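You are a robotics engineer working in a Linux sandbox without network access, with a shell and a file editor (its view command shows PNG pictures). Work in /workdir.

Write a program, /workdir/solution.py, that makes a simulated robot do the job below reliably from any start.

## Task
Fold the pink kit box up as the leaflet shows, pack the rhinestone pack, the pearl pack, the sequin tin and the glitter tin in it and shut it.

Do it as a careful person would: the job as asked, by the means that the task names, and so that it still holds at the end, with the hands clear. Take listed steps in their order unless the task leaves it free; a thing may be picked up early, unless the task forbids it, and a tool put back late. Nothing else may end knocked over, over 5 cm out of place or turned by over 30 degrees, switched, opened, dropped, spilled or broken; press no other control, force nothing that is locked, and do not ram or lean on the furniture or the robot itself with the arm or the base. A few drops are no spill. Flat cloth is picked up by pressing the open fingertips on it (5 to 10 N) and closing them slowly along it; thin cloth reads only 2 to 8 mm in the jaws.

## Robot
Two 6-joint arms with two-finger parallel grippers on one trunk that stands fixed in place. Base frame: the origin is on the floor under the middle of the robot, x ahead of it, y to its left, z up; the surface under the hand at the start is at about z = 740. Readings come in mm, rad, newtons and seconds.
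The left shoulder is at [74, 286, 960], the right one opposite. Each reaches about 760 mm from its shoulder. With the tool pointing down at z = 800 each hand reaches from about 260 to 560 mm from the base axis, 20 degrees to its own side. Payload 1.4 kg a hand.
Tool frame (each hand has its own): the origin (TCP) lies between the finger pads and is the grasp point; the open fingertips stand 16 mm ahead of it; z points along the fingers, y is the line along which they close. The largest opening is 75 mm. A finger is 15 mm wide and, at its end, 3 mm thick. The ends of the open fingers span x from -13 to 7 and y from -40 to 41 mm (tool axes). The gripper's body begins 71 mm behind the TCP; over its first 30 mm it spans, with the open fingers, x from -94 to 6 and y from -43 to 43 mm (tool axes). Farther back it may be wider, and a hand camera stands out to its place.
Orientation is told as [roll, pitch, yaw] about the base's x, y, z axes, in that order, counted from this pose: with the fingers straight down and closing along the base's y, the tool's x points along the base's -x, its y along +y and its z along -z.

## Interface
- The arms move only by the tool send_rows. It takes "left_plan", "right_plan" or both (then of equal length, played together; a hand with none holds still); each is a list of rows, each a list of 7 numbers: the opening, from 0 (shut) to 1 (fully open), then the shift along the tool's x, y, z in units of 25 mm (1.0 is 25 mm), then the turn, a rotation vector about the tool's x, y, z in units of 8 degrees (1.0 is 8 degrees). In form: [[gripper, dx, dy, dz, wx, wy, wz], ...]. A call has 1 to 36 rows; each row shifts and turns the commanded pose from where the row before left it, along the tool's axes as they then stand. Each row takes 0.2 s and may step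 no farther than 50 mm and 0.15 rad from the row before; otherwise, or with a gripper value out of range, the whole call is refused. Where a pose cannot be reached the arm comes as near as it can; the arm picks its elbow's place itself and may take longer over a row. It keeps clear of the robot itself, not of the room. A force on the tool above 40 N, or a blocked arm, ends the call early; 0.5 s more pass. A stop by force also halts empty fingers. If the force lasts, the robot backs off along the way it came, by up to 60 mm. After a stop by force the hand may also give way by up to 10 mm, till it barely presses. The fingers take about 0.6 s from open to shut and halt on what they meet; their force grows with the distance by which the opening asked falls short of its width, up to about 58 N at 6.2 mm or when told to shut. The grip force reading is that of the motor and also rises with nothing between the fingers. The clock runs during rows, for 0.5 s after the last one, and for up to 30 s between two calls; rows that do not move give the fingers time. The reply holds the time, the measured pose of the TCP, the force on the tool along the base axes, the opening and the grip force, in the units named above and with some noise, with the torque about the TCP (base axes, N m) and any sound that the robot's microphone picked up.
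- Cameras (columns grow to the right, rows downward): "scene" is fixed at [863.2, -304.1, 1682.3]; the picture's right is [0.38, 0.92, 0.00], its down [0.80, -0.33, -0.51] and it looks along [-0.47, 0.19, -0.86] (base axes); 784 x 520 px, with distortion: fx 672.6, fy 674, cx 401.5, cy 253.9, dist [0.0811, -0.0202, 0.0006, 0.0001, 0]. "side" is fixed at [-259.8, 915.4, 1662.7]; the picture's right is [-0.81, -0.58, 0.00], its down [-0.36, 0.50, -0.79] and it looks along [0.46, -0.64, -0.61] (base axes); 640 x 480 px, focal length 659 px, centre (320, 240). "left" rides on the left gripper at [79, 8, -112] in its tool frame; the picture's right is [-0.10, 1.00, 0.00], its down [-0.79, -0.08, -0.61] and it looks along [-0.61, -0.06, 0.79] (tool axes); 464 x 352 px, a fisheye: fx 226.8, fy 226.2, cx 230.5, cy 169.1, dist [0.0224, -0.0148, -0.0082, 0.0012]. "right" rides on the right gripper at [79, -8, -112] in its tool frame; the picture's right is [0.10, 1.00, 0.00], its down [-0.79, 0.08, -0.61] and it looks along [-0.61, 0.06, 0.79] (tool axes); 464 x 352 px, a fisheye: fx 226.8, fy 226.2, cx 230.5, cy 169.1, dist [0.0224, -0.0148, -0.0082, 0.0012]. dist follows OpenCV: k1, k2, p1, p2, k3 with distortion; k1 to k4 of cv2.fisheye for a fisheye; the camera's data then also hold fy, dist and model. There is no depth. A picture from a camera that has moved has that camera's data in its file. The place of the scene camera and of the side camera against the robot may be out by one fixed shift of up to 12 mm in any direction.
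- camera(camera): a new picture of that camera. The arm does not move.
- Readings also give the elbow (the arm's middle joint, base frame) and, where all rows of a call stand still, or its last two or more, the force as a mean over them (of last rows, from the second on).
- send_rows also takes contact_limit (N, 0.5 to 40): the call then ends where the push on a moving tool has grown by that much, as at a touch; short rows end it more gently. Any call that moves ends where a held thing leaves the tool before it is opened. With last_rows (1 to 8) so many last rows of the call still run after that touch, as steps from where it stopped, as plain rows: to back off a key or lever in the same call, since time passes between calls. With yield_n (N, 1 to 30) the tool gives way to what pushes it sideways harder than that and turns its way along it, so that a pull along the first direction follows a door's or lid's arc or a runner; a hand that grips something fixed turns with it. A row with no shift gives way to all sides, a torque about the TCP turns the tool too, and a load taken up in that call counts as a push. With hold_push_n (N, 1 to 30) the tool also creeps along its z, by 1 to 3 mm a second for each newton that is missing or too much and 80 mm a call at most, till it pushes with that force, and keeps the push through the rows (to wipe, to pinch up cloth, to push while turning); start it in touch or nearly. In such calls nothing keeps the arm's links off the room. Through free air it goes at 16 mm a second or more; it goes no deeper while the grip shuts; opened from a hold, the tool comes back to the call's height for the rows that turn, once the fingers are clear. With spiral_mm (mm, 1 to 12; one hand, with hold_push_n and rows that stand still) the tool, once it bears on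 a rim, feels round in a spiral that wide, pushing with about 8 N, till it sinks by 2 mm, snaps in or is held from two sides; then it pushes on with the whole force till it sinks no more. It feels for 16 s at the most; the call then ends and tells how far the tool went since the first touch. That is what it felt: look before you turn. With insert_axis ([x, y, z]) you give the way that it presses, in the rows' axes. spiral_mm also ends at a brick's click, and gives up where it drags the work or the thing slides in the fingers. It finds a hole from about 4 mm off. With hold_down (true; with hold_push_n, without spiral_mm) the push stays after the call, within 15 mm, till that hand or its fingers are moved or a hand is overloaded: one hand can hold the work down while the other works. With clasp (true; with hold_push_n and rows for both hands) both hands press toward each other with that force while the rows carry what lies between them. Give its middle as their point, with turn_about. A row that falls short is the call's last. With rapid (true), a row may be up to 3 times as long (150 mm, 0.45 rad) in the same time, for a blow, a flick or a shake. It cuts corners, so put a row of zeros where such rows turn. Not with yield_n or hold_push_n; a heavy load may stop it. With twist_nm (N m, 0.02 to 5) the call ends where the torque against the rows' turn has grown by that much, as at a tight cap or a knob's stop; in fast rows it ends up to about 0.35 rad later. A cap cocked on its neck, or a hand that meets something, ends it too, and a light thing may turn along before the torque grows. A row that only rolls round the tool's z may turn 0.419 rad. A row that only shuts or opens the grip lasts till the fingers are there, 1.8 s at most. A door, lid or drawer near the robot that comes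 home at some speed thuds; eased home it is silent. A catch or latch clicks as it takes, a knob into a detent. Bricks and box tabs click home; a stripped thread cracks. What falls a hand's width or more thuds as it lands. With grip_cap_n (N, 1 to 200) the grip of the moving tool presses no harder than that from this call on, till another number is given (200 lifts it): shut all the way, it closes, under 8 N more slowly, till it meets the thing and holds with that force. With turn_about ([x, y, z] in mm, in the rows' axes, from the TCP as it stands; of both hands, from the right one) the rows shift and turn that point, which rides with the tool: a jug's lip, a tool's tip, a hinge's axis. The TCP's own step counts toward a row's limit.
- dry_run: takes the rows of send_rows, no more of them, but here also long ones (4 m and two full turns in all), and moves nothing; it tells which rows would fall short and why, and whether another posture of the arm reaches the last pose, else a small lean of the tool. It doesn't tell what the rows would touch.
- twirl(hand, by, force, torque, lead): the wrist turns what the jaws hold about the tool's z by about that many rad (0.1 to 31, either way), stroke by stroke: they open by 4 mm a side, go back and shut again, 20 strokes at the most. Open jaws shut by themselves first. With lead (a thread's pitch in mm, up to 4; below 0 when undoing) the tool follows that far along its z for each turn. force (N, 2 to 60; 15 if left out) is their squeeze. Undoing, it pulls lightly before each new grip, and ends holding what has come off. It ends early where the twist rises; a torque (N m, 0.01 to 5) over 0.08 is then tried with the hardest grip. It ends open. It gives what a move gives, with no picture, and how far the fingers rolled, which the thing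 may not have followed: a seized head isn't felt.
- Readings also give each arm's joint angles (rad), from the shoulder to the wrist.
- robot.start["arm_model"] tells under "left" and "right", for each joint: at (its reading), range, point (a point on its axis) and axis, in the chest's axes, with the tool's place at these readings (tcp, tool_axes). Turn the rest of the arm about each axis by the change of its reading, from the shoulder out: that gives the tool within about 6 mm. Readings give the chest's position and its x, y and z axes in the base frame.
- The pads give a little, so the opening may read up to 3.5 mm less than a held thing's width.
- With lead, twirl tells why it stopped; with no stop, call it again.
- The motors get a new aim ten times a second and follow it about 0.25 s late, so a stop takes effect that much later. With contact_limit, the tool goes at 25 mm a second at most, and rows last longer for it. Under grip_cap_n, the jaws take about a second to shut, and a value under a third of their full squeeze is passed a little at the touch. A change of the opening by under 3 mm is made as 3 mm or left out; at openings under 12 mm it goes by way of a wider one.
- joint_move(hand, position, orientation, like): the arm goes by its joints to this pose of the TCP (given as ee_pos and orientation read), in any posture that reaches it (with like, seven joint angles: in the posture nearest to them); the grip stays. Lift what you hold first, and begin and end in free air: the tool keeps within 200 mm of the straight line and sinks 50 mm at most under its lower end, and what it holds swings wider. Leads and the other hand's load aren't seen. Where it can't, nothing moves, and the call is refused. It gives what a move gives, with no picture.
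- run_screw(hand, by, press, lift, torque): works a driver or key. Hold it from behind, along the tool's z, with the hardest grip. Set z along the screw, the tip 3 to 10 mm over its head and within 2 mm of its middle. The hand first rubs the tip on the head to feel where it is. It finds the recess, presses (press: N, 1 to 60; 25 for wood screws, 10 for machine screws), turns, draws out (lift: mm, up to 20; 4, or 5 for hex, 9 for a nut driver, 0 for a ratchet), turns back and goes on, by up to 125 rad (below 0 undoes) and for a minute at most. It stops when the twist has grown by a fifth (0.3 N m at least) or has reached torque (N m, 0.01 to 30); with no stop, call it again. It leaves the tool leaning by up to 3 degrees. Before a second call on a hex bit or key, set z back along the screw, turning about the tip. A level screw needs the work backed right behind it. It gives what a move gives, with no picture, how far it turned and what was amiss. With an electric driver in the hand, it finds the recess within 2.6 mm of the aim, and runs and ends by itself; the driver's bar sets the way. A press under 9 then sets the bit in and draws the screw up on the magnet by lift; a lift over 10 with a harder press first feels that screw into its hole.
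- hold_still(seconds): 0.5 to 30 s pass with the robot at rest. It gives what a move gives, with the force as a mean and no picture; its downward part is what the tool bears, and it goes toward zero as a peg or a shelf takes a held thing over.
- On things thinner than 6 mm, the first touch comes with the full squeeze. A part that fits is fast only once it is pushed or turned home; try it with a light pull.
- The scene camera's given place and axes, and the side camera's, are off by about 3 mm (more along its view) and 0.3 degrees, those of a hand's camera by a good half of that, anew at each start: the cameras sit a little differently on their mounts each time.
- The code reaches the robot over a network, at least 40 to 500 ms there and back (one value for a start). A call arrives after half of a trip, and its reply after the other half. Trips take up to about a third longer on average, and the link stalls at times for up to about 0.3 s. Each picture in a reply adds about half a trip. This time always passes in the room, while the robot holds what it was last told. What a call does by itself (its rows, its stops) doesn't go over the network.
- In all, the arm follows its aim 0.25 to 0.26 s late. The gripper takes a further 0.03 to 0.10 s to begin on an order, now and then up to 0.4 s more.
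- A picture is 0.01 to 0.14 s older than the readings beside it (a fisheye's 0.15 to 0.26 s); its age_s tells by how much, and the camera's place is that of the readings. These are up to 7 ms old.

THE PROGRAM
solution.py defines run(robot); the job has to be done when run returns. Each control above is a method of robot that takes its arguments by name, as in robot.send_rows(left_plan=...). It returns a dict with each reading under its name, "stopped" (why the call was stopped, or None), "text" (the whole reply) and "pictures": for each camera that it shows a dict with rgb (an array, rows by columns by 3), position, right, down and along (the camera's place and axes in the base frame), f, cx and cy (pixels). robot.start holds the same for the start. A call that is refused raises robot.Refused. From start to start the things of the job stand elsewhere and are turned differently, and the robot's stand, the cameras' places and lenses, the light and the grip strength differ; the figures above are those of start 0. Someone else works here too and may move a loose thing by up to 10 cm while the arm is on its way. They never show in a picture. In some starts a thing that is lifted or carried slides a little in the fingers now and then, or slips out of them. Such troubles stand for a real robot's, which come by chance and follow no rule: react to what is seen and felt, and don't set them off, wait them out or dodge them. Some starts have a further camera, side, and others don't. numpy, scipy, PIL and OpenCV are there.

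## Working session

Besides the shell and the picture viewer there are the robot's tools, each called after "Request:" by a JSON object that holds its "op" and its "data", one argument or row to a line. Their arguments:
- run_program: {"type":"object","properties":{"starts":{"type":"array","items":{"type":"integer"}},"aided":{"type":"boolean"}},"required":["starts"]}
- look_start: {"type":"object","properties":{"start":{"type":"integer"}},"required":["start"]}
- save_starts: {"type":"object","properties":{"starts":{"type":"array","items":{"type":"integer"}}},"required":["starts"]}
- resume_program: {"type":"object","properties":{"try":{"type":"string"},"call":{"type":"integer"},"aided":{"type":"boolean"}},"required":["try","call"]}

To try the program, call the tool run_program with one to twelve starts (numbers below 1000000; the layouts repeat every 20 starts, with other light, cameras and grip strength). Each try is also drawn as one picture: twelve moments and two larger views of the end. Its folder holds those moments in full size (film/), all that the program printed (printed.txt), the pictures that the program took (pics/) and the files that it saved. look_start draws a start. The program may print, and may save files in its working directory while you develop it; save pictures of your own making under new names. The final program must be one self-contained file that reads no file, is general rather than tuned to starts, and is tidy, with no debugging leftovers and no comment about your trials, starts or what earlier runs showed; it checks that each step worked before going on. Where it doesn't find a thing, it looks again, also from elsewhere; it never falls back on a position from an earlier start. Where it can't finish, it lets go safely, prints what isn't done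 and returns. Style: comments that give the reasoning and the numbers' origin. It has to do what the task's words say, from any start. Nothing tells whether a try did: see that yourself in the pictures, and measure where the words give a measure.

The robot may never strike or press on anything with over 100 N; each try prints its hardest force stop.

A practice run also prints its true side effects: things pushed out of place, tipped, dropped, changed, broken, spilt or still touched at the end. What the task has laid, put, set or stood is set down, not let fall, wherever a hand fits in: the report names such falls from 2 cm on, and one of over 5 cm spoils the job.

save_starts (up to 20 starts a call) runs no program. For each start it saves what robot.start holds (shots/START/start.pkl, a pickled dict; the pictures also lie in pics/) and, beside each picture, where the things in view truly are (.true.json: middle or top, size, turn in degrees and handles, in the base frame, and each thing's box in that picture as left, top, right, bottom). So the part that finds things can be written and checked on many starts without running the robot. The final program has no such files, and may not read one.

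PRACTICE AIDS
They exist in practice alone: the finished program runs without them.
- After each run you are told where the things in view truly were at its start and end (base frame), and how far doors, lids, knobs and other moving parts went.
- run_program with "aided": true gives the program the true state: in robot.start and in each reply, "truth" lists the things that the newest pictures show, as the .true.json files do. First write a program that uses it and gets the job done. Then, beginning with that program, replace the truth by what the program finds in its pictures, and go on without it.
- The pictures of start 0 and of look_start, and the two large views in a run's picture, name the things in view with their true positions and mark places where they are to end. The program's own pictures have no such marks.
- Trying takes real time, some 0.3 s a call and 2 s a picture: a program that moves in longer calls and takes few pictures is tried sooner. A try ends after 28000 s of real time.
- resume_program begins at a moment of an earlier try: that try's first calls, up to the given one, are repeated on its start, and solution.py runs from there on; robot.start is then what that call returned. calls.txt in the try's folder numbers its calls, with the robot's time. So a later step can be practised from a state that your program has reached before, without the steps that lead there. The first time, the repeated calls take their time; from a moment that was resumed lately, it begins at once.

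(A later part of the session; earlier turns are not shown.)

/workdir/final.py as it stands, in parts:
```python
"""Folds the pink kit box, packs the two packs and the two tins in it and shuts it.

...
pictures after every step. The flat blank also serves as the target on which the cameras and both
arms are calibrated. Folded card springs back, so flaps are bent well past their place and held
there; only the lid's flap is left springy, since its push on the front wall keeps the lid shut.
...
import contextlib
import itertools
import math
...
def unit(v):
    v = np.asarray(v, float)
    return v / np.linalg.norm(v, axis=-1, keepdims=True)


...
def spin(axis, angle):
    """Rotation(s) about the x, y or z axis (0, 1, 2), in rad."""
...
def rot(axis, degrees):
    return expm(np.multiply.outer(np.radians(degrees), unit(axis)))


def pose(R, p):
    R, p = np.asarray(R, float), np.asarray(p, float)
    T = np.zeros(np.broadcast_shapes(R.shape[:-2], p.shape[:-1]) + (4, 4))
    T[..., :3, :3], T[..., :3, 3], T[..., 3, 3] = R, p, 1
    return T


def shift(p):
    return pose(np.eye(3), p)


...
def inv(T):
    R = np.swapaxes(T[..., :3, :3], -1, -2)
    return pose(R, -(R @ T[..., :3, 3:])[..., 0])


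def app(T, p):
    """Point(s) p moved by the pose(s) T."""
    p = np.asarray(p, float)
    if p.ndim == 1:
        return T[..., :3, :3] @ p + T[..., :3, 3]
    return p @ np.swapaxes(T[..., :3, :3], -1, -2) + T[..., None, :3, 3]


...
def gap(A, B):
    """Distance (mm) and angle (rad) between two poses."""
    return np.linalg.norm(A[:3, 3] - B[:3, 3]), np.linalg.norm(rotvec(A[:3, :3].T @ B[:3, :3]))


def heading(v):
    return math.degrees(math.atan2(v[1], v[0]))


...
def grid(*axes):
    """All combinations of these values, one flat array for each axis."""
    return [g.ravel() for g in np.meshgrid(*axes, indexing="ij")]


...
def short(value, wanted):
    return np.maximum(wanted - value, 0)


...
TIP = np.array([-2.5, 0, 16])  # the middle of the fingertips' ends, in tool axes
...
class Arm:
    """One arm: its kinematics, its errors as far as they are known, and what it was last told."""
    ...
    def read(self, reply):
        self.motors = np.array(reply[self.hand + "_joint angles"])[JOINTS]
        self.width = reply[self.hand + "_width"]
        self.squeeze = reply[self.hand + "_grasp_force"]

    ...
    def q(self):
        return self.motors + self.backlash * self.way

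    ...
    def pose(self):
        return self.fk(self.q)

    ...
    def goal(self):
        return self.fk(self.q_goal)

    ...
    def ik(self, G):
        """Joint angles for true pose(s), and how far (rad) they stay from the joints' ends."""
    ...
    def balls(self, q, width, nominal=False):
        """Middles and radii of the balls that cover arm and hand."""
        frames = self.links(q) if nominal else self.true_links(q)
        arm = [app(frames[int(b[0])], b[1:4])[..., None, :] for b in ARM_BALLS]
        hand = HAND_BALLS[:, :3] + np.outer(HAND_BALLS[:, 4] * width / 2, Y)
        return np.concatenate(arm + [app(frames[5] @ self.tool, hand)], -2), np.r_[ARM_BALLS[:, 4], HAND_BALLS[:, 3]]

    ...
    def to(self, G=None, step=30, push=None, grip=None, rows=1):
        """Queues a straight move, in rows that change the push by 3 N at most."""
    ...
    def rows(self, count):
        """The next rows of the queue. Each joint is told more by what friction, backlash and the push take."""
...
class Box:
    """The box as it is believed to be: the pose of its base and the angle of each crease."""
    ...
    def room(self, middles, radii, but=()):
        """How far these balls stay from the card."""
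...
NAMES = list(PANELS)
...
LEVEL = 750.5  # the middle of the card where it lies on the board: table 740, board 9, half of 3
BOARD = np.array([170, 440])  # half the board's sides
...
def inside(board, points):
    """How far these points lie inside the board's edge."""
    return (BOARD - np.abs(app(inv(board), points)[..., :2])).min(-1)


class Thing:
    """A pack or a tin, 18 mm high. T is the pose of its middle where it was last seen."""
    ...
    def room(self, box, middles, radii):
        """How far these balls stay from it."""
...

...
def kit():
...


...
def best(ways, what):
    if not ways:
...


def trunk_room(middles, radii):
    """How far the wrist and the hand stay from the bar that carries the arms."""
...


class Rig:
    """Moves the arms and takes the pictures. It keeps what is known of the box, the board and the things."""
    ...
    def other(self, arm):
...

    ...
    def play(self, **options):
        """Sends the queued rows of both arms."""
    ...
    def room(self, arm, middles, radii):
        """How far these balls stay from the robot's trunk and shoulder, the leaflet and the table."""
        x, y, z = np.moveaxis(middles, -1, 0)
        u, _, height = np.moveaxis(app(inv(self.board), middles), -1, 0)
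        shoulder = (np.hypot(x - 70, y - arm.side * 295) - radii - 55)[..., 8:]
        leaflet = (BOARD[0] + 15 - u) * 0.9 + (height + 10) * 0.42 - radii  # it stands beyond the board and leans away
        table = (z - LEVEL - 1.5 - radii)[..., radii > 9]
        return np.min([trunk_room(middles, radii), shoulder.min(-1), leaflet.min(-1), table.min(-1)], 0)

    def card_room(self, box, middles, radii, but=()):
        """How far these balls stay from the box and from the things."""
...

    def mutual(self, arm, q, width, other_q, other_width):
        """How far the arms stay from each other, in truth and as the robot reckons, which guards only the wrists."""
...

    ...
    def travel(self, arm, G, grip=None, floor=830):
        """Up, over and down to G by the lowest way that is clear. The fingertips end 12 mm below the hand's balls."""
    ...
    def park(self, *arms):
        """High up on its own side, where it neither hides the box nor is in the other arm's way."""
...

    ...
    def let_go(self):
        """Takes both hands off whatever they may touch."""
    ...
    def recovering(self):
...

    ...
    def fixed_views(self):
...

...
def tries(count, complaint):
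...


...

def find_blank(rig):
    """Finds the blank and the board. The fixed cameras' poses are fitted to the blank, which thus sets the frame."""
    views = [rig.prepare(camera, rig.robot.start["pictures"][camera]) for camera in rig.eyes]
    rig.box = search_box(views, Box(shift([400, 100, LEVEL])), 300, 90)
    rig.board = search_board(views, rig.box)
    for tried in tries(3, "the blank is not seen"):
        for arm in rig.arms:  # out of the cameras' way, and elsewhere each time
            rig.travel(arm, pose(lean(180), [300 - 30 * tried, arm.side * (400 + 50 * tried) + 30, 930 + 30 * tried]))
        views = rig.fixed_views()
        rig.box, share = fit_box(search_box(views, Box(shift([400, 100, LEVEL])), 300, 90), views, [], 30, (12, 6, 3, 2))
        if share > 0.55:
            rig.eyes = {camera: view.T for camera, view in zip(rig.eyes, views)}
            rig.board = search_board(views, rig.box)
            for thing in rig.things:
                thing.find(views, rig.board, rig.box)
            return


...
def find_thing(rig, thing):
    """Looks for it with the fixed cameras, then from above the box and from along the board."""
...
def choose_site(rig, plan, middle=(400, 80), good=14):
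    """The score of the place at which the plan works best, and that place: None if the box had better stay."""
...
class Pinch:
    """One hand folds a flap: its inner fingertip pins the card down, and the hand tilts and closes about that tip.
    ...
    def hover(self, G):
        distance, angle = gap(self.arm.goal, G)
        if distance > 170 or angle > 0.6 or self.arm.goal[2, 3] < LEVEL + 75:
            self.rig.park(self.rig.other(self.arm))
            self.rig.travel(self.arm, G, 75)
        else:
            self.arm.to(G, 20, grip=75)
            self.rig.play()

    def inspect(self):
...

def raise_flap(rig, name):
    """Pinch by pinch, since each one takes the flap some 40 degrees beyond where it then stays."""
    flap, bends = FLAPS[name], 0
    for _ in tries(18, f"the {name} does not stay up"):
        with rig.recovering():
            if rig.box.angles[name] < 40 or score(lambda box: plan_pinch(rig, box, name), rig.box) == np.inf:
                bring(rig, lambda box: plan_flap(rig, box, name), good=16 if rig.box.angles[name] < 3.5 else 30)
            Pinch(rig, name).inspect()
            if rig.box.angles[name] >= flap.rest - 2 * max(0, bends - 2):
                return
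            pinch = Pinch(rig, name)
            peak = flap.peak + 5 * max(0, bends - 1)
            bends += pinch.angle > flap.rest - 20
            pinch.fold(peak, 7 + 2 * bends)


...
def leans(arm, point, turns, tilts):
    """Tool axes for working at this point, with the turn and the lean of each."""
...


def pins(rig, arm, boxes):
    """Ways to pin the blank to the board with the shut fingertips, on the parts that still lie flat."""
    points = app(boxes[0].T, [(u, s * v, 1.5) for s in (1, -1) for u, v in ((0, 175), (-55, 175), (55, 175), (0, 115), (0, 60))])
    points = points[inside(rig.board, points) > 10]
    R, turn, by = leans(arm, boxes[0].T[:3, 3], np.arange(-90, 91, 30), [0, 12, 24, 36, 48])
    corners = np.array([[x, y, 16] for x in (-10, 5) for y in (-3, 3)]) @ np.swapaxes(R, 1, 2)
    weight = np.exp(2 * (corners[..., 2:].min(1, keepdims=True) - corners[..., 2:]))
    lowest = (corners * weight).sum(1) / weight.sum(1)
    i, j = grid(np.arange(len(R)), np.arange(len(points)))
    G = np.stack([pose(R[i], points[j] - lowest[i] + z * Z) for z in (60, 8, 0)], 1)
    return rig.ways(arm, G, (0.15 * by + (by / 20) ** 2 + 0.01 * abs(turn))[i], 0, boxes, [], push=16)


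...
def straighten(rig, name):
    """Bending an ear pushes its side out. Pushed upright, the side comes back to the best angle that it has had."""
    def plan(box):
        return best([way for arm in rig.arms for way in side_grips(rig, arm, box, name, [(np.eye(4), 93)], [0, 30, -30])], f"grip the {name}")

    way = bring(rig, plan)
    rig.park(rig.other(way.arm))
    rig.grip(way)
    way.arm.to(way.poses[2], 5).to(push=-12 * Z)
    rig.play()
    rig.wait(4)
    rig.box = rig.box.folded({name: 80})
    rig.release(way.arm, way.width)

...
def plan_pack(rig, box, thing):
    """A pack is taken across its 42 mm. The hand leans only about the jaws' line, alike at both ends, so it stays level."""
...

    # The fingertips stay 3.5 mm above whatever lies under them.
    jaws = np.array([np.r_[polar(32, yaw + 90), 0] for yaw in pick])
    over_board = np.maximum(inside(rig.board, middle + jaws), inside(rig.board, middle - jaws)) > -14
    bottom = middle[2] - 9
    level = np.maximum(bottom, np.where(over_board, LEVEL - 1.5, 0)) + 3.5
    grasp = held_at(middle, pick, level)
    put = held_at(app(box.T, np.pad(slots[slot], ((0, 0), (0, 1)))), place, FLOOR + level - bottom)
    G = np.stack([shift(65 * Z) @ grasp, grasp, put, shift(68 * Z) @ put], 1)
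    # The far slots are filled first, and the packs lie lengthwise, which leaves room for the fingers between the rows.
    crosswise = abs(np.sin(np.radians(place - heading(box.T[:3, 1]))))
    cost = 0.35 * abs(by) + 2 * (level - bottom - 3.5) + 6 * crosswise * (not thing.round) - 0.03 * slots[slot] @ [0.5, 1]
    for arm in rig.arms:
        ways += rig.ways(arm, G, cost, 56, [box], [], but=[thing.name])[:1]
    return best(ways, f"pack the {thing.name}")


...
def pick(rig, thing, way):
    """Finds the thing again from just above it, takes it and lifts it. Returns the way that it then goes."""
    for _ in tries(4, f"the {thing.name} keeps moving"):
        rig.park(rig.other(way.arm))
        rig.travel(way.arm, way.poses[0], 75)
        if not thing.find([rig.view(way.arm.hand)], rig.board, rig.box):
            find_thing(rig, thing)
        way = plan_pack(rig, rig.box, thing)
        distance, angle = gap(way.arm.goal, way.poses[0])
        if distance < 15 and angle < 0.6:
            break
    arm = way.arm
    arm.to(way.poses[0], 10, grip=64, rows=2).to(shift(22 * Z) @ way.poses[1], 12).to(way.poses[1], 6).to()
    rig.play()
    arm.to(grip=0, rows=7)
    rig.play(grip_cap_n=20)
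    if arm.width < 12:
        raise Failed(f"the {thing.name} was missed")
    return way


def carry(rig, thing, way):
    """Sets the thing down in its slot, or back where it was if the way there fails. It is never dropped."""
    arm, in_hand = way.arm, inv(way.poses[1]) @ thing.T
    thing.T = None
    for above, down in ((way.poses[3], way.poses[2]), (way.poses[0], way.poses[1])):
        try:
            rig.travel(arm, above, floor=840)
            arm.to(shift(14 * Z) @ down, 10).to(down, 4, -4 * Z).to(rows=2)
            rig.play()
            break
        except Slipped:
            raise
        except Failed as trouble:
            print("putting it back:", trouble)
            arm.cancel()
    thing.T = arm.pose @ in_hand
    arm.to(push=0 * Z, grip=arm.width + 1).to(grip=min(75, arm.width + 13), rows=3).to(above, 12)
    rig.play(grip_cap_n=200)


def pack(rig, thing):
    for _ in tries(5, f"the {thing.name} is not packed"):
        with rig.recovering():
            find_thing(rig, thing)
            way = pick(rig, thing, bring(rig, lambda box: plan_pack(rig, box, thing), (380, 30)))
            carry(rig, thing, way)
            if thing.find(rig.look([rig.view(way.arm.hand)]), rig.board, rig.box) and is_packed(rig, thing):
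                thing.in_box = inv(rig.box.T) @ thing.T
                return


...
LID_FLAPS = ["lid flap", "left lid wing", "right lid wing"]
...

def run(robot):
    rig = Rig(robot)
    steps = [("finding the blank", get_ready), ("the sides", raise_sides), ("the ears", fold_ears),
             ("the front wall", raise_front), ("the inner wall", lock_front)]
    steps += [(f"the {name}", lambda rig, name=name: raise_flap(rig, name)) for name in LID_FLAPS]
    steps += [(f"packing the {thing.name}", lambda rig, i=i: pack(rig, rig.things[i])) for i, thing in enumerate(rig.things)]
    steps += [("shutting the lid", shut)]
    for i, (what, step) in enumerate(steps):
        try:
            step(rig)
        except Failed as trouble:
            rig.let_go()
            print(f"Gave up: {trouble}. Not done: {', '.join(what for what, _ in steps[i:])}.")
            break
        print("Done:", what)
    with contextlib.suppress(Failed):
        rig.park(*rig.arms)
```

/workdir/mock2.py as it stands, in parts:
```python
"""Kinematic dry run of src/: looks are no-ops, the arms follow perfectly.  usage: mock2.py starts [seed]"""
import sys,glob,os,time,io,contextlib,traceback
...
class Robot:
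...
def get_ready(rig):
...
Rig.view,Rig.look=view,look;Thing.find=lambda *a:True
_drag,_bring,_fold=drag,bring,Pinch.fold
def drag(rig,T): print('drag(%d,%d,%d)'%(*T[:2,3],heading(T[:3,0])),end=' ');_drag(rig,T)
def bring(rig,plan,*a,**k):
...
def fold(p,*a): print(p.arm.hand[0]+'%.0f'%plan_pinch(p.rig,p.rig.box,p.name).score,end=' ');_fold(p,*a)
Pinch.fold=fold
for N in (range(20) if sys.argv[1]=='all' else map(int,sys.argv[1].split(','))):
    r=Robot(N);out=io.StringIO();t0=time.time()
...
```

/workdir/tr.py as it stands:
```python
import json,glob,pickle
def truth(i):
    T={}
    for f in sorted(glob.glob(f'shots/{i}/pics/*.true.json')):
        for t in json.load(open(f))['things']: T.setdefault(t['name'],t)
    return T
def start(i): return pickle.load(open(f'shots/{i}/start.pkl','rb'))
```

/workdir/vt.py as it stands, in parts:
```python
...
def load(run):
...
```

```bash
cd /workdir && python3 - <<'E'
import re
def sub(f,a,b,n=1):
    s=open(f).read();assert s.count(a)>=1,(f,a);open(f,'w').write(s.replace(a,b) if n==0 else s.replace(a,b,n))
sub('src/07_rig.py','''        u, _, height = np.moveaxis(app(inv(self.board), middles), -1, 0)
''','''        u, v, height = np.moveaxis(app(inv(self.board), middles), -1, 0)
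''')
sub('src/07_rig.py','''        leaflet = (BOARD[0] + 15 - u) * 0.9 + (height + 10) * 0.42 - radii  # it stands beyond the board and leans away
''','''        # The leaflet stands beyond the middle of the board's far edge and leans away from it.
        leaflet = np.maximum((BOARD[0] + 15 - u) * 0.9 + (height + 10) * 0.42, abs(v + 35) - 260) - radii
''')
sub('src/11_front.py','''def pins(rig, arm, boxes):
    """Ways to pin the blank to the board with the shut fingertips, on the parts that still lie flat."""
''','''def standing(R, points):
    """The poses in which the shut fingertips, with these axes, stand on these points."""
    corners = np.array([[x, y, 16] for x in (-10, 5) for y in (-3, 3)]) @ np.swapaxes(R, 1, 2)
    weight = np.exp(2 * (corners[..., 2:].min(1, keepdims=True) - corners[..., 2:]))  # the lowest corners count
    return pose(R, points - (corners * weight).sum(1) / weight.sum(1))


def pins(rig, arm, boxes):
    """Ways to pin the blank to the board with the shut fingertips, on the parts that still lie flat."""
''')
sub('src/11_front.py','''    corners = np.array([[x, y, 16] for x in (-10, 5) for y in (-3, 3)]) @ np.swapaxes(R, 1, 2)
    weight = np.exp(2 * (corners[..., 2:].min(1, keepdims=True) - corners[..., 2:]))
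    lowest = (corners * weight).sum(1) / weight.sum(1)
    i, j = grid(np.arange(len(R)), np.arange(len(points)))
    G = np.stack([pose(R[i], points[j] - lowest[i] + z * Z) for z in (60, 8, 0)], 1)
''','''    i, j = grid(np.arange(len(R)), np.arange(len(points)))
    G = np.stack([standing(R[i], points[j] + z * Z) for z in (60, 8, 0)], 1)
''')
sub('src/12_pack.py','''    G = np.stack([shift(65 * Z) @ grasp, grasp, put, shift(68 * Z) @ put], 1)
''','')
sub('src/12_pack.py','''        ways += rig.ways(arm, G, cost, 56, [box], [], but=[thing.name])[:1]
    return best(ways, f"pack the {thing.name}")
''','''        inward = (arm.foot - middle) * [1, 1, 0]  # far out, the hand can rise only by drawing in
        above = 65 * Z + unit(inward) * np.clip(np.linalg.norm(inward) - 490, 0, 45)
        G = np.stack([shift(above) @ grasp, grasp, put, shift(68 * Z) @ put, shift(22 * Z) @ grasp], 1)
        ways += rig.ways(arm, G, cost, 2 * thing.half[0] + 3, [box], [], but=[thing.name])[:1]
    return best(ways, f"pack the {thing.name}")


def draw_nearer(rig, thing):
    """A thing that lies where it cannot be taken level is slid 90 mm closer, under the shut fingertips."""
    middle, ways = thing.T[:3, 3], []
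    for arm in rig.arms:
        R, _, by = leans(arm, middle, np.arange(-60, 61, 30), [0, 15, 30, 42])
        i, aside = grid(np.arange(len(R)), [0, -25, 25, -50, 50])
        pull = spin(2, np.radians(heading(arm.foot - middle) + aside)) @ (90 * X)
        G = np.stack([standing(R[i], middle + t * pull + z * Z) for t, z in ((0.3, 55), (0, 17), (0, 9), (1, 9), (1, 65))], 1)
        way_free = rig.card_room(rig.box, middle + pull[:, None] * np.linspace(0.4, 1, 4)[:, None], np.full(4, 32), [thing.name])
        cost = 0.2 * by[i] + 0.1 * abs(aside) + 5 * short(way_free, 5) + 2 * short(inside(rig.board, middle + pull), 35)
        ways += rig.ways(arm, G, cost, 0, [rig.box], [], but=[thing.name])[:1]
    way = best(ways, f"reach the {thing.name}")
    rig.park(rig.other(way.arm))
    rig.travel(way.arm, way.poses[0], 0)
    way.arm.to(way.poses[1], 12).to(way.poses[2], 4).to(push=-5 * Z).to(way.poses[3], 6).to(push=0 * Z).to(way.poses[4], 12)
    thing.T = None
    rig.play()
''')
sub('src/12_pack.py','''.to(shift(22 * Z) @ way.poses[1], 12).to(way.poses[1], 6).to()''','''.to(way.poses[4], 12).to(way.poses[1], 6).to()''')
sub('src/12_pack.py','''    for _ in tries(5, f"the {thing.name} is not packed"):
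        with rig.recovering():
            find_thing(rig, thing)
            way = pick(rig, thing, bring(rig, lambda box: plan_pack(rig, box, thing), (380, 30)))
''','''    def plan(box):
        return plan_pack(rig, box, thing)

    for _ in tries(6, f"the {thing.name} is not packed"):
        with rig.recovering():
            find_thing(rig, thing)
            if choose_site(rig, plan, (380, 30), 25)[0] > 70:
                draw_nearer(rig, thing)
                find_thing(rig, thing)
            way = pick(rig, thing, bring(rig, plan, (380, 30), 25))
''')
sub('src/12_pack.py','''.to(grip=min(75, arm.width + 13), rows=3)''','''.to(grip=min(75, max(arm.width, 2 * thing.half[0]) + 9), rows=3)''')
sub('src/10_flaps.py','''        if distance > 170 or angle > 0.6 or self.arm.goal[2, 3] < LEVEL + 75:
            self.rig.park(self.rig.other(self.arm))
            self.rig.travel(self.arm, G, 75)
        else:
            self.arm.to(G, 20, grip=75)
            self.rig.play()
''','''        if distance < 170 and angle < 0.6 and self.arm.goal[2, 3] > LEVEL + 75:
            with contextlib.suppress(Failed):
                self.arm.to(G, 20, grip=75)
        if not self.arm.queue:
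            self.rig.park(self.rig.other(self.arm))
            self.rig.travel(self.arm, G, 75)
        self.rig.play()
''')
sub('mock2.py','''_drag,_bring,_fold=drag,bring,Pinch.fold
''','''_drag,_bring,_fold,_near=drag,bring,Pinch.fold,draw_nearer
def draw_nearer(rig,t):
    T=t.T;_near(rig,t);a=min(rig.arms,key=lambda a:a.goal[2,3]);t.T=T.copy();t.T[:2,3]=app(a.goal,TIP)[:2];print('near',a.hand[0],t.T[:2,3].round(),end=' ')
''')
E
cat > devw.py <<'E'


# ================================================================ development wrapper
import pickle, base64, traceback, time, copy
class Log:
    calls = 0; clock = 0.0; truth = {}; looks = []; n = 0; off = np.eye(4); rows = []; marks = 0
def say(*x): print(f"[{Log.calls} {Log.clock:.0f}s]", *x, flush=True)
def sh(n): return ''.join(w[0] for w in n.split()) if n != 'lid' else 'lid'
_call = Rig.call
def _logged(self, control, **k):
    Log.calls += 1
    try: r = _call(self, control, **k)
    except self.robot.Refused as e:
        say('REFUSED', control, str(e)[:160]); raise
    Log.clock = r['clock']
    for t in r.get('truth') or []: Log.truth[t['name']] = dict(t, call=Log.calls)
    if r.get('stopped'): say('STOP', str(r['stopped'])[:170], '@', '<'.join(f.name for f in traceback.extract_stack()[-3:-7:-1]))
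    if r.get('sound') or 'microphone' in r['text']: say('SOUND', r.get('sound'))
    Log.rows.append((Log.calls, control, [f.name for f in traceback.extract_stack()[-2:-7:-1]], r['clock'],
                     [dict(pose=a.pose, goal=a.goal, w=a.width, g=a.squeeze, push=a.sent[1], f=r[a.hand + '_force'], motors=a.motors, way=a.way) for a in self.arms]))
    return r
Rig.call = _logged
def true_angles(since=0):
    return {n: Log.truth['pink kit box ' + n]['now'] for n in NAMES if 'now' in Log.truth.get('pink kit box ' + n, {}) and Log.truth['pink kit box ' + n]['call'] >= since}
def true_T():
    t = Log.truth.get('pink kit box'); return None if t is None else pose(rot(Z, t['yaw']), t['centre'][:2] + [LEVEL])
def pack_view(v): return dict({k: x for k, x in v.__dict__.items() if k not in ('rgb', 'smooth')}, jpg=cv2.imencode('.jpg', v.rgb[..., ::-1], [1, 96, cv2.IMWRITE_JPEG_SAMPLING_FACTOR, cv2.IMWRITE_JPEG_SAMPLING_FACTOR_444])[1])
def keep(**d):
    with open('looks.pkl', 'ab') as f: pickle.dump(dict(d, call=Log.calls, truth=dict(Log.truth), off=Log.off), f)
_view = Rig.view; Log.views = []
def view_(self, c):
    v = _view(self, c); v.name = c; v.call = Log.calls; Log.views.append(v); return v
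Rig.view = view_
_look = Rig.look
def look_(self, views=(), *doubts, **k):
    before = self.box; c0 = min([Log.calls] + [v.call for v in views]); n = len(Log.views)
    try: return _look(self, views, *doubts, **k)
    finally:
        named = list(dict.fromkeys(x for ch in doubts for x in ch[0])); ta = true_angles(c0); T = true_T(); Log.n += 1
        keep(kind='look', n=Log.n, views=[pack_view(v) for v in list(views) + Log.views[n:]], before=(before.T, before.angles), after=(self.box.T, self.box.angles), doubts=doubts, k=k)
        Log.views.clear(); who = traceback.extract_stack()[-2].name
        if who != 'calibrate':
            s = f'L{Log.n} {who[:7]} ({self.box.T[0,3]:.0f},{self.box.T[1,3]:.0f},{heading(self.box.T[:3,0]):.0f})'
            if T is not None:
                D = inv(Log.off @ T) @ self.box.T; s += f' e({D[0,3]:.0f},{D[1,3]:.0f},{heading(D[:3,0]):.0f})'
                if Log.truth['pink kit box'].get('tilt', 0) > 1: s += f" TILT{Log.truth['pink kit box']['tilt']}"
            s += ''.join(f' {sh(x)}={self.box.angles[x]:.0f}/{ta.get(x, -1):.0f}' for x in named)
            s += ''.join(f' ({sh(x)} {self.box.angles[x]:.0f}/{a:.0f})' for x, a in ta.items() if x not in named and abs(a - self.box.angles[x]) > 7)
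            say(s)
Rig.look = look_
_find = Thing.find
def find_(self, views, board, box):
    ok = _find(self, views, board, box); t = Log.truth.get(self.name); who = traceback.extract_stack()[-2].name
    keep(kind='find', name=self.name, views=[pack_view(v) for v in views], board=board, before=(box.T, box.angles), T=self.T, ok=ok)
    if who != 'find_blank' or not ok:
        say('find', self.name[:5], who[:6], 'NO' if not ok else f'{self.T[:3,3].round()}' + ('' if not t else f" e{(self.T[:3,3]-app(Log.off,t['centre'])).round()} {(heading(self.T[:3,0])-t['yaw']+90)%180-90:.0f}"))
    return ok
Thing.find = find_
_shoot = shoot
def shoot(rig, arm):
    n = len(arm.shots); was = arm.pose; _shoot(rig, arm); v = Log.views[-1]
    keep(kind='shot', views=[pack_view(v)], before=(rig.box.T, rig.box.angles), ok=len(arm.shots) > n)
    Log.cal = getattr(Log, 'cal', '') + (' %.0f' % gap(was, arm.shots[-1][2])[0] if len(arm.shots) > n else ' x')
_fold = Pinch.fold
def fold_(p, *a):
    a0 = p.angle; c = Log.calls; _fold(p, *a)
    g = [round(r[4][p.arm.side < 0]['g']) for r in Log.rows if r[0] > c]
    say(f' pinch {sh(p.name)} {p.arm.hand[0]} y{p.y:.0f} f{p.flip} r{p.roll} t{p.top}: {a0:.0f}>{p.angle:.0f} g', ','.join(map(str, g[:-1])))
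Pinch.fold = fold_
_drag, _bring = drag, bring
def drag(rig, T): say('drag to (%d,%d,%d)' % (*T[:2, 3], heading(T[:3, 0]))); _drag(rig, T)
def bring(rig, plan, *a, **k):
    w = _bring(rig, plan, *a, **k); f = traceback.extract_stack()[-2].name
    if f != 'raise_flap': say(f' plan {f}: {w.arm.hand[0]} {w.score:.0f}', w.choice, w.holder.choice if w.holder else '')
    return w
def state(rig):
    return dict(arms=[a.__dict__ for a in rig.arms], things=[t.__dict__ for t in rig.things], box=(rig.box.T, rig.box.angles), board=rig.board, eyes=rig.eyes,
                more={k: v for k, v in rig.__dict__.items() if k not in ('robot', 'arms', 'left', 'right', 'things', 'box', 'board', 'eyes')}, off=Log.off, calls=Log.calls, n=Log.n)
def mark(rig, name):
    if rig.box: pickle.dump(dict(state(rig), name=name), open(f'ck_{Log.calls}.pkl', 'wb'))
    say('MARK', name, 'true:', ' '.join(f'{sh(n)}{a:.0f}' for n, a in true_angles().items() if a > 2))
def restore(robot, c):
    rig = Rig.__new__(Rig); rig.robot = robot; rig.arms = rig.left, rig.right = Arm.__new__(Arm), Arm.__new__(Arm); rig.things = kit()
    for o, d in zip(list(rig.arms) + rig.things, c['arms'] + c['things']): o.__dict__.update(d)
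    rig.box = Box(*c['box']); rig.board = c['board']; rig.eyes = c['eyes']; rig.__dict__.update(c['more']); Log.off = c['off']; Log.calls = c['calls']; Log.n = c['n']
    return rig
CK = None; UNTIL = None; EXTRA = None
def run(robot):
    c = CK and pickle.loads(base64.b64decode(CK)); rig = restore(robot, c) if c else Rig(robot)
    for t in robot.start.get('truth') or []: Log.truth[t['name']] = dict(t, call=0)
    names = [w for w, _ in STEPS]
    try:
        if EXTRA: return EXTRA(rig)
        for what, step in STEPS[names.index(c['name']) if c else 0:]:
            if what != names[0]: mark(rig, what)
            if what == UNTIL: break
            step(rig)
            if what == names[0]:
                if true_T() is not None: Log.off = shift(rig.box.T[:3, 3] - true_T()[:3, 3])
                say('cal', Log.cal, 'off', Log.off[:2, 3].round(), list(rig.eyes))
        else: say('ALL DONE')
    except Failed as trouble:
        say('GAVE UP', trouble); rig.let_go()
    except Exception:
        say(traceback.format_exc()[-900:])
    finally:
        pickle.dump(Log.rows, open('rows.pkl', 'wb'))
    with contextlib.suppress(Failed): rig.park(*rig.arms)
    rig.fixed_views(); mark(rig, 'end')
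E
cat > mk.sh <<'E'
#!/bin/bash
# usage: mk.sh [extra.py|-] [checkpoint.pkl] ; UNTIL='step name' ; mk.sh final -> clean program
cat src/*.py > final.py
if [ "$1" = final ]; then cp final.py solution.py; else
cat final.py devw.py > solution.py
[ -n "$1" -a "$1" != - ] && cat $1 >> solution.py
[ -n "$2" ] && echo "CK='$(base64 -w0 $2)'" >> solution.py
[ -n "$UNTIL" ] && echo "UNTIL='$UNTIL'" >> solution.py
fi
python3 -m py_compile solution.py
E
python3 - <<'E'
f='/workdir/src/13_shut.py';s=open(f).read();i=s.index('def run(robot):')
s=s[:i]+'''STEPS = ([("finding the blank", get_ready), ("the sides", raise_sides), ("the ears", fold_ears),
          ("the front wall", raise_front), ("the inner wall", lock_front)]
         + [(f"the {name}", functools.partial(raise_flap, name=name)) for name in LID_FLAPS]
         + [(f"packing the {thing.name}", functools.partial(pack, name=thing.name)) for thing in kit()]
         + [("shutting the lid", shut)])


def run(robot):
    rig = Rig(robot)
    for i, (what, step) in enumerate(STEPS):
        try:
            step(rig)
        except Failed as trouble:
            rig.let_go()
            print(f"Gave up: {trouble}. Not done: {', '.join(what for what, _ in STEPS[i:])}.")
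            break
        print("Done:", what)
    with contextlib.suppress(Failed):
        rig.park(*rig.arms)
'''
open(f,'w').write(s)
f='/workdir/src/12_pack.py';s=open(f).read()
s=s.replace('''def pack(rig, thing):
''','''def pack(rig, name):
    thing = next(thing for thing in rig.things if thing.name == name)

''');open(f,'w').write(s)
f='/workdir/src/00_head.py';s=open(f).read();s=s.replace('import itertools','import functools\nimport itertools');open(f,'w').write(s)
E
cat > ed.py <<'E'
def sub(f,a,b,n=1):
    import glob;f=glob.glob(f'/workdir/src/{f}*.py')[0] if not f.endswith('.py') else f
    s=open(f).read();assert s.count(a)>=1,(f,a);assert n==0 or s.count(a)==1,('many',f,a);open(f,'w').write(s.replace(a,b))
E
python3 -c "
import json
print([t for t in json.load(open('shots/2/pics/000_scene.true.json'))['things'] if 'now' in t][:2])
import pickle;s=pickle.load(open('shots/2/start.pkl','rb'));print(s.keys())"
(python3 mock2.py 2,4,12 & python3 mock2.py 13,8,3; wait)
```

```text
[{'name': 'pink kit box left side', 'centre': [327.0, 94.0, 750.0], 'moves': 'turns', 'axis': [-0.01, 1.0, 0.0], 'pivot': [354.0, 94.0, 750.0], 'now': -0.0, 'shut_open': [90.0, 0.0], 'box': [404, 286, 454, 337]}, {'name': 'pink kit box left front ear', 'centre': [328.0, -19.0, 750.0], 'handles': [[339.0, -41.0, 750.0]], 'moves': 'turns', 'axis': [-1.0, -0.01, 0.0], 'pivot': [327.0, 11.0, 750.0], 'now': -0.0, 'shut_open': [90.0, 0.0], 'box': [436, 273, 460, 293]}]
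dict_keys(['stopped', 'text', 'clock', 'left_ee_pos', 'left_orientation', 'left_force', 'left_torque', 'left_width', 'left_grasp_force', 'left_joint angles', 'left_elbow', 'right_ee_pos', 'right_orientation', 'right_force', 'right_torque', 'right_width', 'right_grasp_force', 'right_joint angles', 'right_elbow', 'chest position', 'chest axes', 'pictures', 'arm_model'])
                                          ~~~^^^
  File "final.py", line 2002, in run
    step(rig)
    ~~~~^^^^^
  File "final.py", line 1176, in get_ready
    find_blank(rig)
    ~~~~~~~~~~^^^^^
  File "final.py", line 1114, in find_blank
    rig.travel(arm, pose(lean(180), [300 - 30 * tried, arm.side * (400 + 50 * tried) + 30, 930 + 30 * tried]))
    ~~~~~~~~~~^^^^^^^^^^^^^^^^^^^^^^^^^^^^^^^^^^^^^^^^^^^^^^^^^^^^^^^^^^^^^^^^^^^^^^^^^^^^^^^^^^^^^^^^^^^^^^^^
  File "final.py", line 1005, in travel
    self.play()
    ~~~~~~~~~^^
  File "final.py", line 891, in play
    reply = self.call("send_rows", **{arm.hand + "_plan": arm.rows(count) for arm in arms}, **options)
  File "final.py", line 881, in call
    reply = getattr(self.robot, control)(**arguments)
  File "/workdir/mock2.py", line 14, in send_rows
    for a in s.rig.arms:
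             ^^^^^
AttributeError: 'Robot' object has no attribute 'rig'

13 [1s 0p cpu 5] 
                                          ~~~^^^
  File "final.py", line 2002, in run
    step(rig)
    ~~~~^^^^^
  File "final.py", line 1176, in get_ready
    find_blank(rig)
    ~~~~~~~~~~^^^^^
  File "final.py", line 1114, in find_blank
    rig.travel(arm, pose(lean(180), [300 - 30 * tried, arm.side * (400 + 50 * tried) + 30, 930 + 30 * tried]))
    ~~~~~~~~~~^^^^^^^^^^^^^^^^^^^^^^^^^^^^^^^^^^^^^^^^^^^^^^^^^^^^^^^^^^^^^^^^^^^^^^^^^^^^^^^^^^^^^^^^^^^^^^^^
  File "final.py", line 1005, in travel
    self.play()
    ~~~~~~~~~^^
  File "final.py", line 891, in play
    reply = self.call("send_rows", **{arm.hand + "_plan": arm.rows(count) for arm in arms}, **options)
  File "final.py", line 881, in call
    reply = getattr(self.robot, control)(**arguments)
  File "/workdir/mock2.py", line 14, in send_rows
    for a in s.rig.arms:
             ^^^^^
AttributeError: 'Robot' object has no attribute 'rig'

2 [1s 0p cpu 5] 
                                          ~~~^^^
  File "final.py", line 2002, in run
    step(rig)
    ~~~~^^^^^
  File "final.py", line 1176, in get_ready
    find_blank(rig)
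    ~~~~~~~~~~^^^^^
  File "final.py", line 1114, in find_blank
    rig.travel(arm, pose(lean(180), [300 - 30 * tried, arm.side * (400 + 50 * tried) + 30, 930 + 30 * tried]))
    ~~~~~~~~~~^^^^^^^^^^^^^^^^^^^^^^^^^^^^^^^^^^^^^^^^^^^^^^^^^^^^^^^^^^^^^^^^^^^^^^^^^^^^^^^^^^^^^^^^^^^^^^^^
  File "final.py", line 1005, in travel
    self.play()
    ~~~~~~~~~^^
  File "final.py", line 891, in play
    reply = self.call("send_rows", **{arm.hand + "_plan": arm.rows(count) for arm in arms}, **options)
  File "final.py", line 881, in call
    reply = getattr(self.robot, control)(**arguments)
  File "/workdir/mock2.py", line 14, in send_rows
    for a in s.rig.arms:
             ^^^^^
AttributeError: 'Robot' object has no attribute 'rig'

4 [1s 0p cpu 3] 
                                          ~~~^^^
  File "final.py", line 2002, in run
    step(rig)
    ~~~~^^^^^
  File "final.py", line 1176, in get_ready
    find_blank(rig)
    ~~~~~~~~~~^^^^^
  File "final.py", line 1114, in find_blank
    rig.travel(arm, pose(lean(180), [300 - 30 * tried, arm.side * (400 + 50 * tried) + 30, 930 + 30 * tried]))
    ~~~~~~~~~~^^^^^^^^^^^^^^^^^^^^^^^^^^^^^^^^^^^^^^^^^^^^^^^^^^^^^^^^^^^^^^^^^^^^^^^^^^^^^^^^^^^^^^^^^^^^^^^^
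  File "final.py", line 1005, in travel
    self.play()
    ~~~~~~~~~^^
  File "final.py", line 891, in play
    reply = self.call("send_rows", **{arm.hand + "_plan": arm.rows(count) for arm in arms}, **options)
  File "final.py", line 881, in call
    reply = getattr(self.robot, control)(**arguments)
  File "/workdir/mock2.py", line 14, in send_rows
    for a in s.rig.arms:
             ^^^^^
AttributeError: 'Robot' object has no attribute 'rig'

8 [1s 0p cpu 4] 
                                          ~~~^^^
  File "final.py", line 2002, in run
    step(rig)
    ~~~~^^^^^
  File "final.py", line 1176, in get_ready
    find_blank(rig)
    ~~~~~~~~~~^^^^^
  File "final.py", line 1114, in find_blank
    rig.travel(arm, pose(lean(180), [300 - 30 * tried, arm.side * (400 + 50 * tried) + 30, 930 + 30 * tried]))
    ~~~~~~~~~~^^^^^^^^^^^^^^^^^^^^^^^^^^^^^^^^^^^^^^^^^^^^^^^^^^^^^^^^^^^^^^^^^^^^^^^^^^^^^^^^^^^^^^^^^^^^^^^^
  File "final.py", line 1005, in travel
    self.play()
    ~~~~~~~~~^^
  File "final.py", line 891, in play
    reply = self.call("send_rows", **{arm.hand + "_plan": arm.rows(count) for arm in arms}, **options)
  File "final.py", line 881, in call
    reply = getattr(self.robot, control)(**arguments)
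  File "/workdir/mock2.py", line 14, in send_rows
    for a in s.rig.arms:
             ^^^^^
AttributeError: 'Robot' object has no attribute 'rig'

12 [1s 0p cpu 4] 
                                          ~~~^^^
  File "final.py", line 2002, in run
    step(rig)
    ~~~~^^^^^
  File "final.py", line 1176, in get_ready
    find_blank(rig)
    ~~~~~~~~~~^^^^^
  File "final.py", line 1114, in find_blank
    rig.travel(arm, pose(lean(180), [300 - 30 * tried, arm.side * (400 + 50 * tried) + 30, 930 + 30 * tried]))
    ~~~~~~~~~~^^^^^^^^^^^^^^^^^^^^^^^^^^^^^^^^^^^^^^^^^^^^^^^^^^^^^^^^^^^^^^^^^^^^^^^^^^^^^^^^^^^^^^^^^^^^^^^^
  File "final.py", line 1005, in travel
    self.play()
    ~~~~~~~~~^^
  File "final.py", line 891, in play
    reply = self.call("send_rows", **{arm.hand + "_plan": arm.rows(count) for arm in arms}, **options)
  File "final.py", line 881, in call
    reply = getattr(self.robot, control)(**arguments)
  File "/workdir/mock2.py", line 14, in send_rows
    for a in s.rig.arms:
             ^^^^^
AttributeError: 'Robot' object has no attribute 'rig'

3 [1s 0p cpu 4] 
```

```bash
cd /workdir && python3 - <<'E'
from ed import sub
sub('mock2.py','Pinch.fold=fold\n','Pinch.fold=fold;STEPS[0]=(STEPS[0][0],get_ready)\n')
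E
(python3 mock2.py 2,4,12 2>&1 | tail -12 & python3 mock2.py 13,8,3 2>&1 | tail -12; wait)
```

```text
2 [1333s 173p cpu 61] l0 l4 l5 l2 drag(390,81,1) l2 l13 l9 l3 l1 | fold_:l4 fold_:l1 fold_:r4 fold_:r3 | raise:r0 | lock_:r2 | l0 l0 l0 l0 | drag(405,81,1) l0 l0 l0 l0 | l4 l16 l16 l8 l3 | pack:r1 | pack:r10 | pack:r12 | shut:l6 
4 [1265s 178p cpu 98] l0 l0 l0 l0 l3 l4 l3 l1 | drag(395,77,45) fold_:l3 fold_:l2 fold_:r5 fold_:r8 | drag(395,77,35) raise:r14 | lock_:r15 | l8 l11 l9 l7 | drag(427,88,35) l7 l11 l8 l6 | l0 l0 l0 l0 | pack:l5 | near l [588. 104.] pack:l8 | pack:r8 | near r [598. -35.] pack:r24 | letting go: no arm can bring the lid over| Gave up: the lid does not stay shut. Not done: shutting the lid.
12 [4s 0p cpu 0] Gave up: no clear way for the right arm to [ 300. -370.  930.]. Not done: finding the blank, the sides, the ears, the front wall, the inner wall, the lid flap, the left lid wing, the right lid wing, packing the rhinestone pack, packing the pearl pack, packing the sequin tin, packing the glitter tin, shutting the lid.
13 [1508s 203p cpu 72] l0 l10 l10 l10 l10 l10 l7 l11 drag(452,117,9) l14 drag(437,132,9) l22 l22 l8 l8 l2 | fold_:l1 fold_:l2 fold_:r1 fold_:r8 | raise:r0 | lock_:r11 | l0 l0 l0 l0 | drag(406,73,-11) l0 l4 l4 l3 | drag(406,43,-1) l4 l17 l16 l8 l3 | pack:r9 | pack:r5 | pack:l2 | pack:r10 | shut:l4 
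8 [1308s 168p cpu 54] l3 l3 l1 l0 l3 l13 l13 l5 l1 | fold_:l5 fold_:l3 fold_:r3 fold_:r3 | raise:r0 | lock_:r2 | l0 l0 l0 l0 | l3 l16 l13 l6 l1 | pack:r3 | pack:r4 | pack:r14 | pack:r12 | drag(394,76,1) shut:l5 
3 [1310s 169p cpu 48] l0 l3 l0 l0 drag(388,209,1) l0 l0 l0 l0 | fold_:l5 fold_:l3 fold_:r5 fold_:l6 | raise:r0 | lock_:r11 | l0 l0 l0 l0 | drag(361,88,1) l0 l11 l11 l4 l0 | pack:r1 | pack:r3 | pack:l1 | pack:r9 | shut:l7 
```

```bash
cd /workdir && cat > t4.py <<'E'
import sys;sys.argv=['','']
src=open('mock2.py').read();exec(src[:src.index('for N in (range(20)')])
N=12;r=Robot(N);rig=Rig(r);Rig.park=lambda *a:0;get_ready(rig)
for a in rig.arms:
    o=rig.other(a);b=a.balls(a.q,75);print(a.goal[:3,3].round(),a.q.round(2),rig.room(a,*b),trunk_room(*b),rig.card_room(rig.box,*b),rig.mutual(a,a.q,75,o.q,75),a.ik(a.goal)[1])
for N in range(20):
    r=Robot(N);rig=Rig(r);get_ready(rig);print(N,[(a.goal[:3,3].round().tolist(),round(rig.room(a,*a.balls(a.q,75))),round(float(a.ik(a.goal)[1]),2)) for a in rig.arms],round(rig.mutual(rig.left,rig.left.q,75,rig.right.q,75)))
E
python3 t4.py
```

```text
[285.  47. 958.] [0.8  0.35 1.48 1.3  1.58 0.8 ] 151.0717541480374 151.0717541480374 200.53791072990396 130.931530952839 0.23688999999999982
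[ 328. -235. 1027.] [0.21 0.15 1.47 1.52 1.56 0.21] 120.1907460688027 230.34850761894023 259.34651663157973 130.931530952839 0.02089000000000052
0 [([283.0, 48.0, 960.0], 151, 0.23), ([301.0, -265.0, 960.0], 87, 0.3)] 181
1 [([356.0, 194.0, 959.0], 163, 0.25), ([328.0, -111.0, 959.0], 188, 0.24)] 169
2 [([284.0, 46.0, 958.0], 151, 0.24), ([285.0, -194.0, 1016.0], 102, 0.08)] 96
3 [([322.0, 132.0, 959.0], 171, 0.26), ([312.0, -145.0, 998.0], 154, 0.13)] 133
4 [([328.0, 239.0, 1011.0], 118, 0.1), ([299.0, -414.0, 957.0], 125, 0.29)] 499
5 [([320.0, 128.0, 960.0], 172, 0.26), ([362.0, -179.0, 959.0], 175, 0.24)] 176
6 [([268.0, 103.0, 1019.0], 160, 0.04), ([324.0, -116.0, 959.0], 182, 0.25)] 81
7 [([288.0, 4.0, 981.0], 168, 0.08), ([346.0, -294.0, 960.0], 130, 0.28)] 162
8 [([289.0, 17.0, 959.0], 155, 0.2), ([298.0, -270.0, 996.0], 83, 0.15)] 144
9 [([278.0, 62.0, 959.0], 147, 0.26), ([290.0, -186.0, 1012.0], 111, 0.09)] 105
10 [([287.0, 25.0, 959.0], 154, 0.21), ([319.0, -246.0, 959.0], 107, 0.31)] 139
11 [([329.0, 106.0, 959.0], 187, 0.25), ([308.0, -153.0, 1004.0], 146, 0.1)] 119
12 [([285.0, 47.0, 958.0], 151, 0.24), ([328.0, -235.0, 1027.0], 120, 0.02)] 131
13 [([279.0, 73.0, 959.0], 147, 0.27), ([334.0, -226.0, 1009.0], 130, 0.09)] 154
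14 [([330.0, 98.0, 959.0], 184, 0.23), ([319.0, -130.0, 959.0], 170, 0.26)] 77
15 [([315.0, 127.0, 959.0], 173, 0.23), ([314.0, -142.0, 959.0], 158, 0.27)] 119
16 [([361.0, 192.0, 961.0], 167, 0.26), ([307.0, -156.0, 1015.0], 143, 0.06)] 223
17 [([286.0, 36.0, 979.0], 166, 0.14), ([324.0, -241.0, 1006.0], 115, 0.11)] 138
18 [([310.0, 150.0, 992.0], 150, 0.15), ([257.0, -117.0, 1016.0], 145, 0.04)] 120
19 [([323.0, 127.0, 959.0], 174, 0.27), ([332.0, -231.0, 1016.0], 125, 0.06)] 230
```

```bash
cd /workdir && python3 - <<'E'
from ed import sub
sub('02','''        if spare.min() < 0.035:''','''        if spare.min() < min(0.035, self.ik(A)[1] - 0.01):''')
sub('09','''    u, v, yaw = grid(np.arange(-75, 76, 15), np.arange(-300, 161, 15), [0, -10, 10])
    T = rig.board @ pose(spin(2, np.radians(yaw)), np.column_stack([u, v, 0 * u]))
    T = T[np.argsort(np.linalg.norm(T[:, :2, 3] - middle, axis=1) + 3 * abs(yaw))]
''','''    skew = heading(rig.board[:3, 0])  # the box may also turn from the board's way toward the robot's
    u, v, yaw = grid(np.arange(-75, 76, 15), np.arange(-300, 161, 15), np.arange(min(0, -skew) - 10, max(0, -skew) + 15, 10))
    T = rig.board @ pose(spin(2, np.radians(yaw)), np.column_stack([u, v, 0 * u]))
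    T = T[np.argsort(np.linalg.norm(T[:, :2, 3] - middle, axis=1) + 2 * abs(yaw + skew) + abs(yaw))]
''')
E
(python3 mock2.py 4 2>&1 | tail -12 & python3 mock2.py 12 2>&1 | tail -12; wait); ./mk.sh
```

```text
12 [1339s 177p cpu 62] l0 l3 l0 l0 drag(356,156,0) l11 l11 l9 l4 | fold_:l5 fold_:l3 fold_:r3 fold_:r5 | raise:r0 | lock_:r4 | l0 l0 l0 l0 | drag(386,81,0) l0 l0 l0 l0 | drag(356,81,0) l0 l9 l3 l2 | pack:r0 | near l [ 224. -178.] drag(386,36,10) pack:r31 | pack:r5 | shut:l2 
4 [1333s 174p cpu 75] l0 l0 l0 l0 l3 l4 l3 l1 | drag(395,77,19) fold_:l3 fold_:l3 fold_:r4 fold_:r6 | raise:r4 | lock_:r2 | l5 l5 l4 l1 | l10 l14 l10 l5 | drag(385,66,19) l0 l0 l0 l0 | pack:l5 | near l [588. 104.] pack:l8 | pack:r8 | near r [598. -35.] pack:r18 | drag(470,3,19) shut:l10 
```

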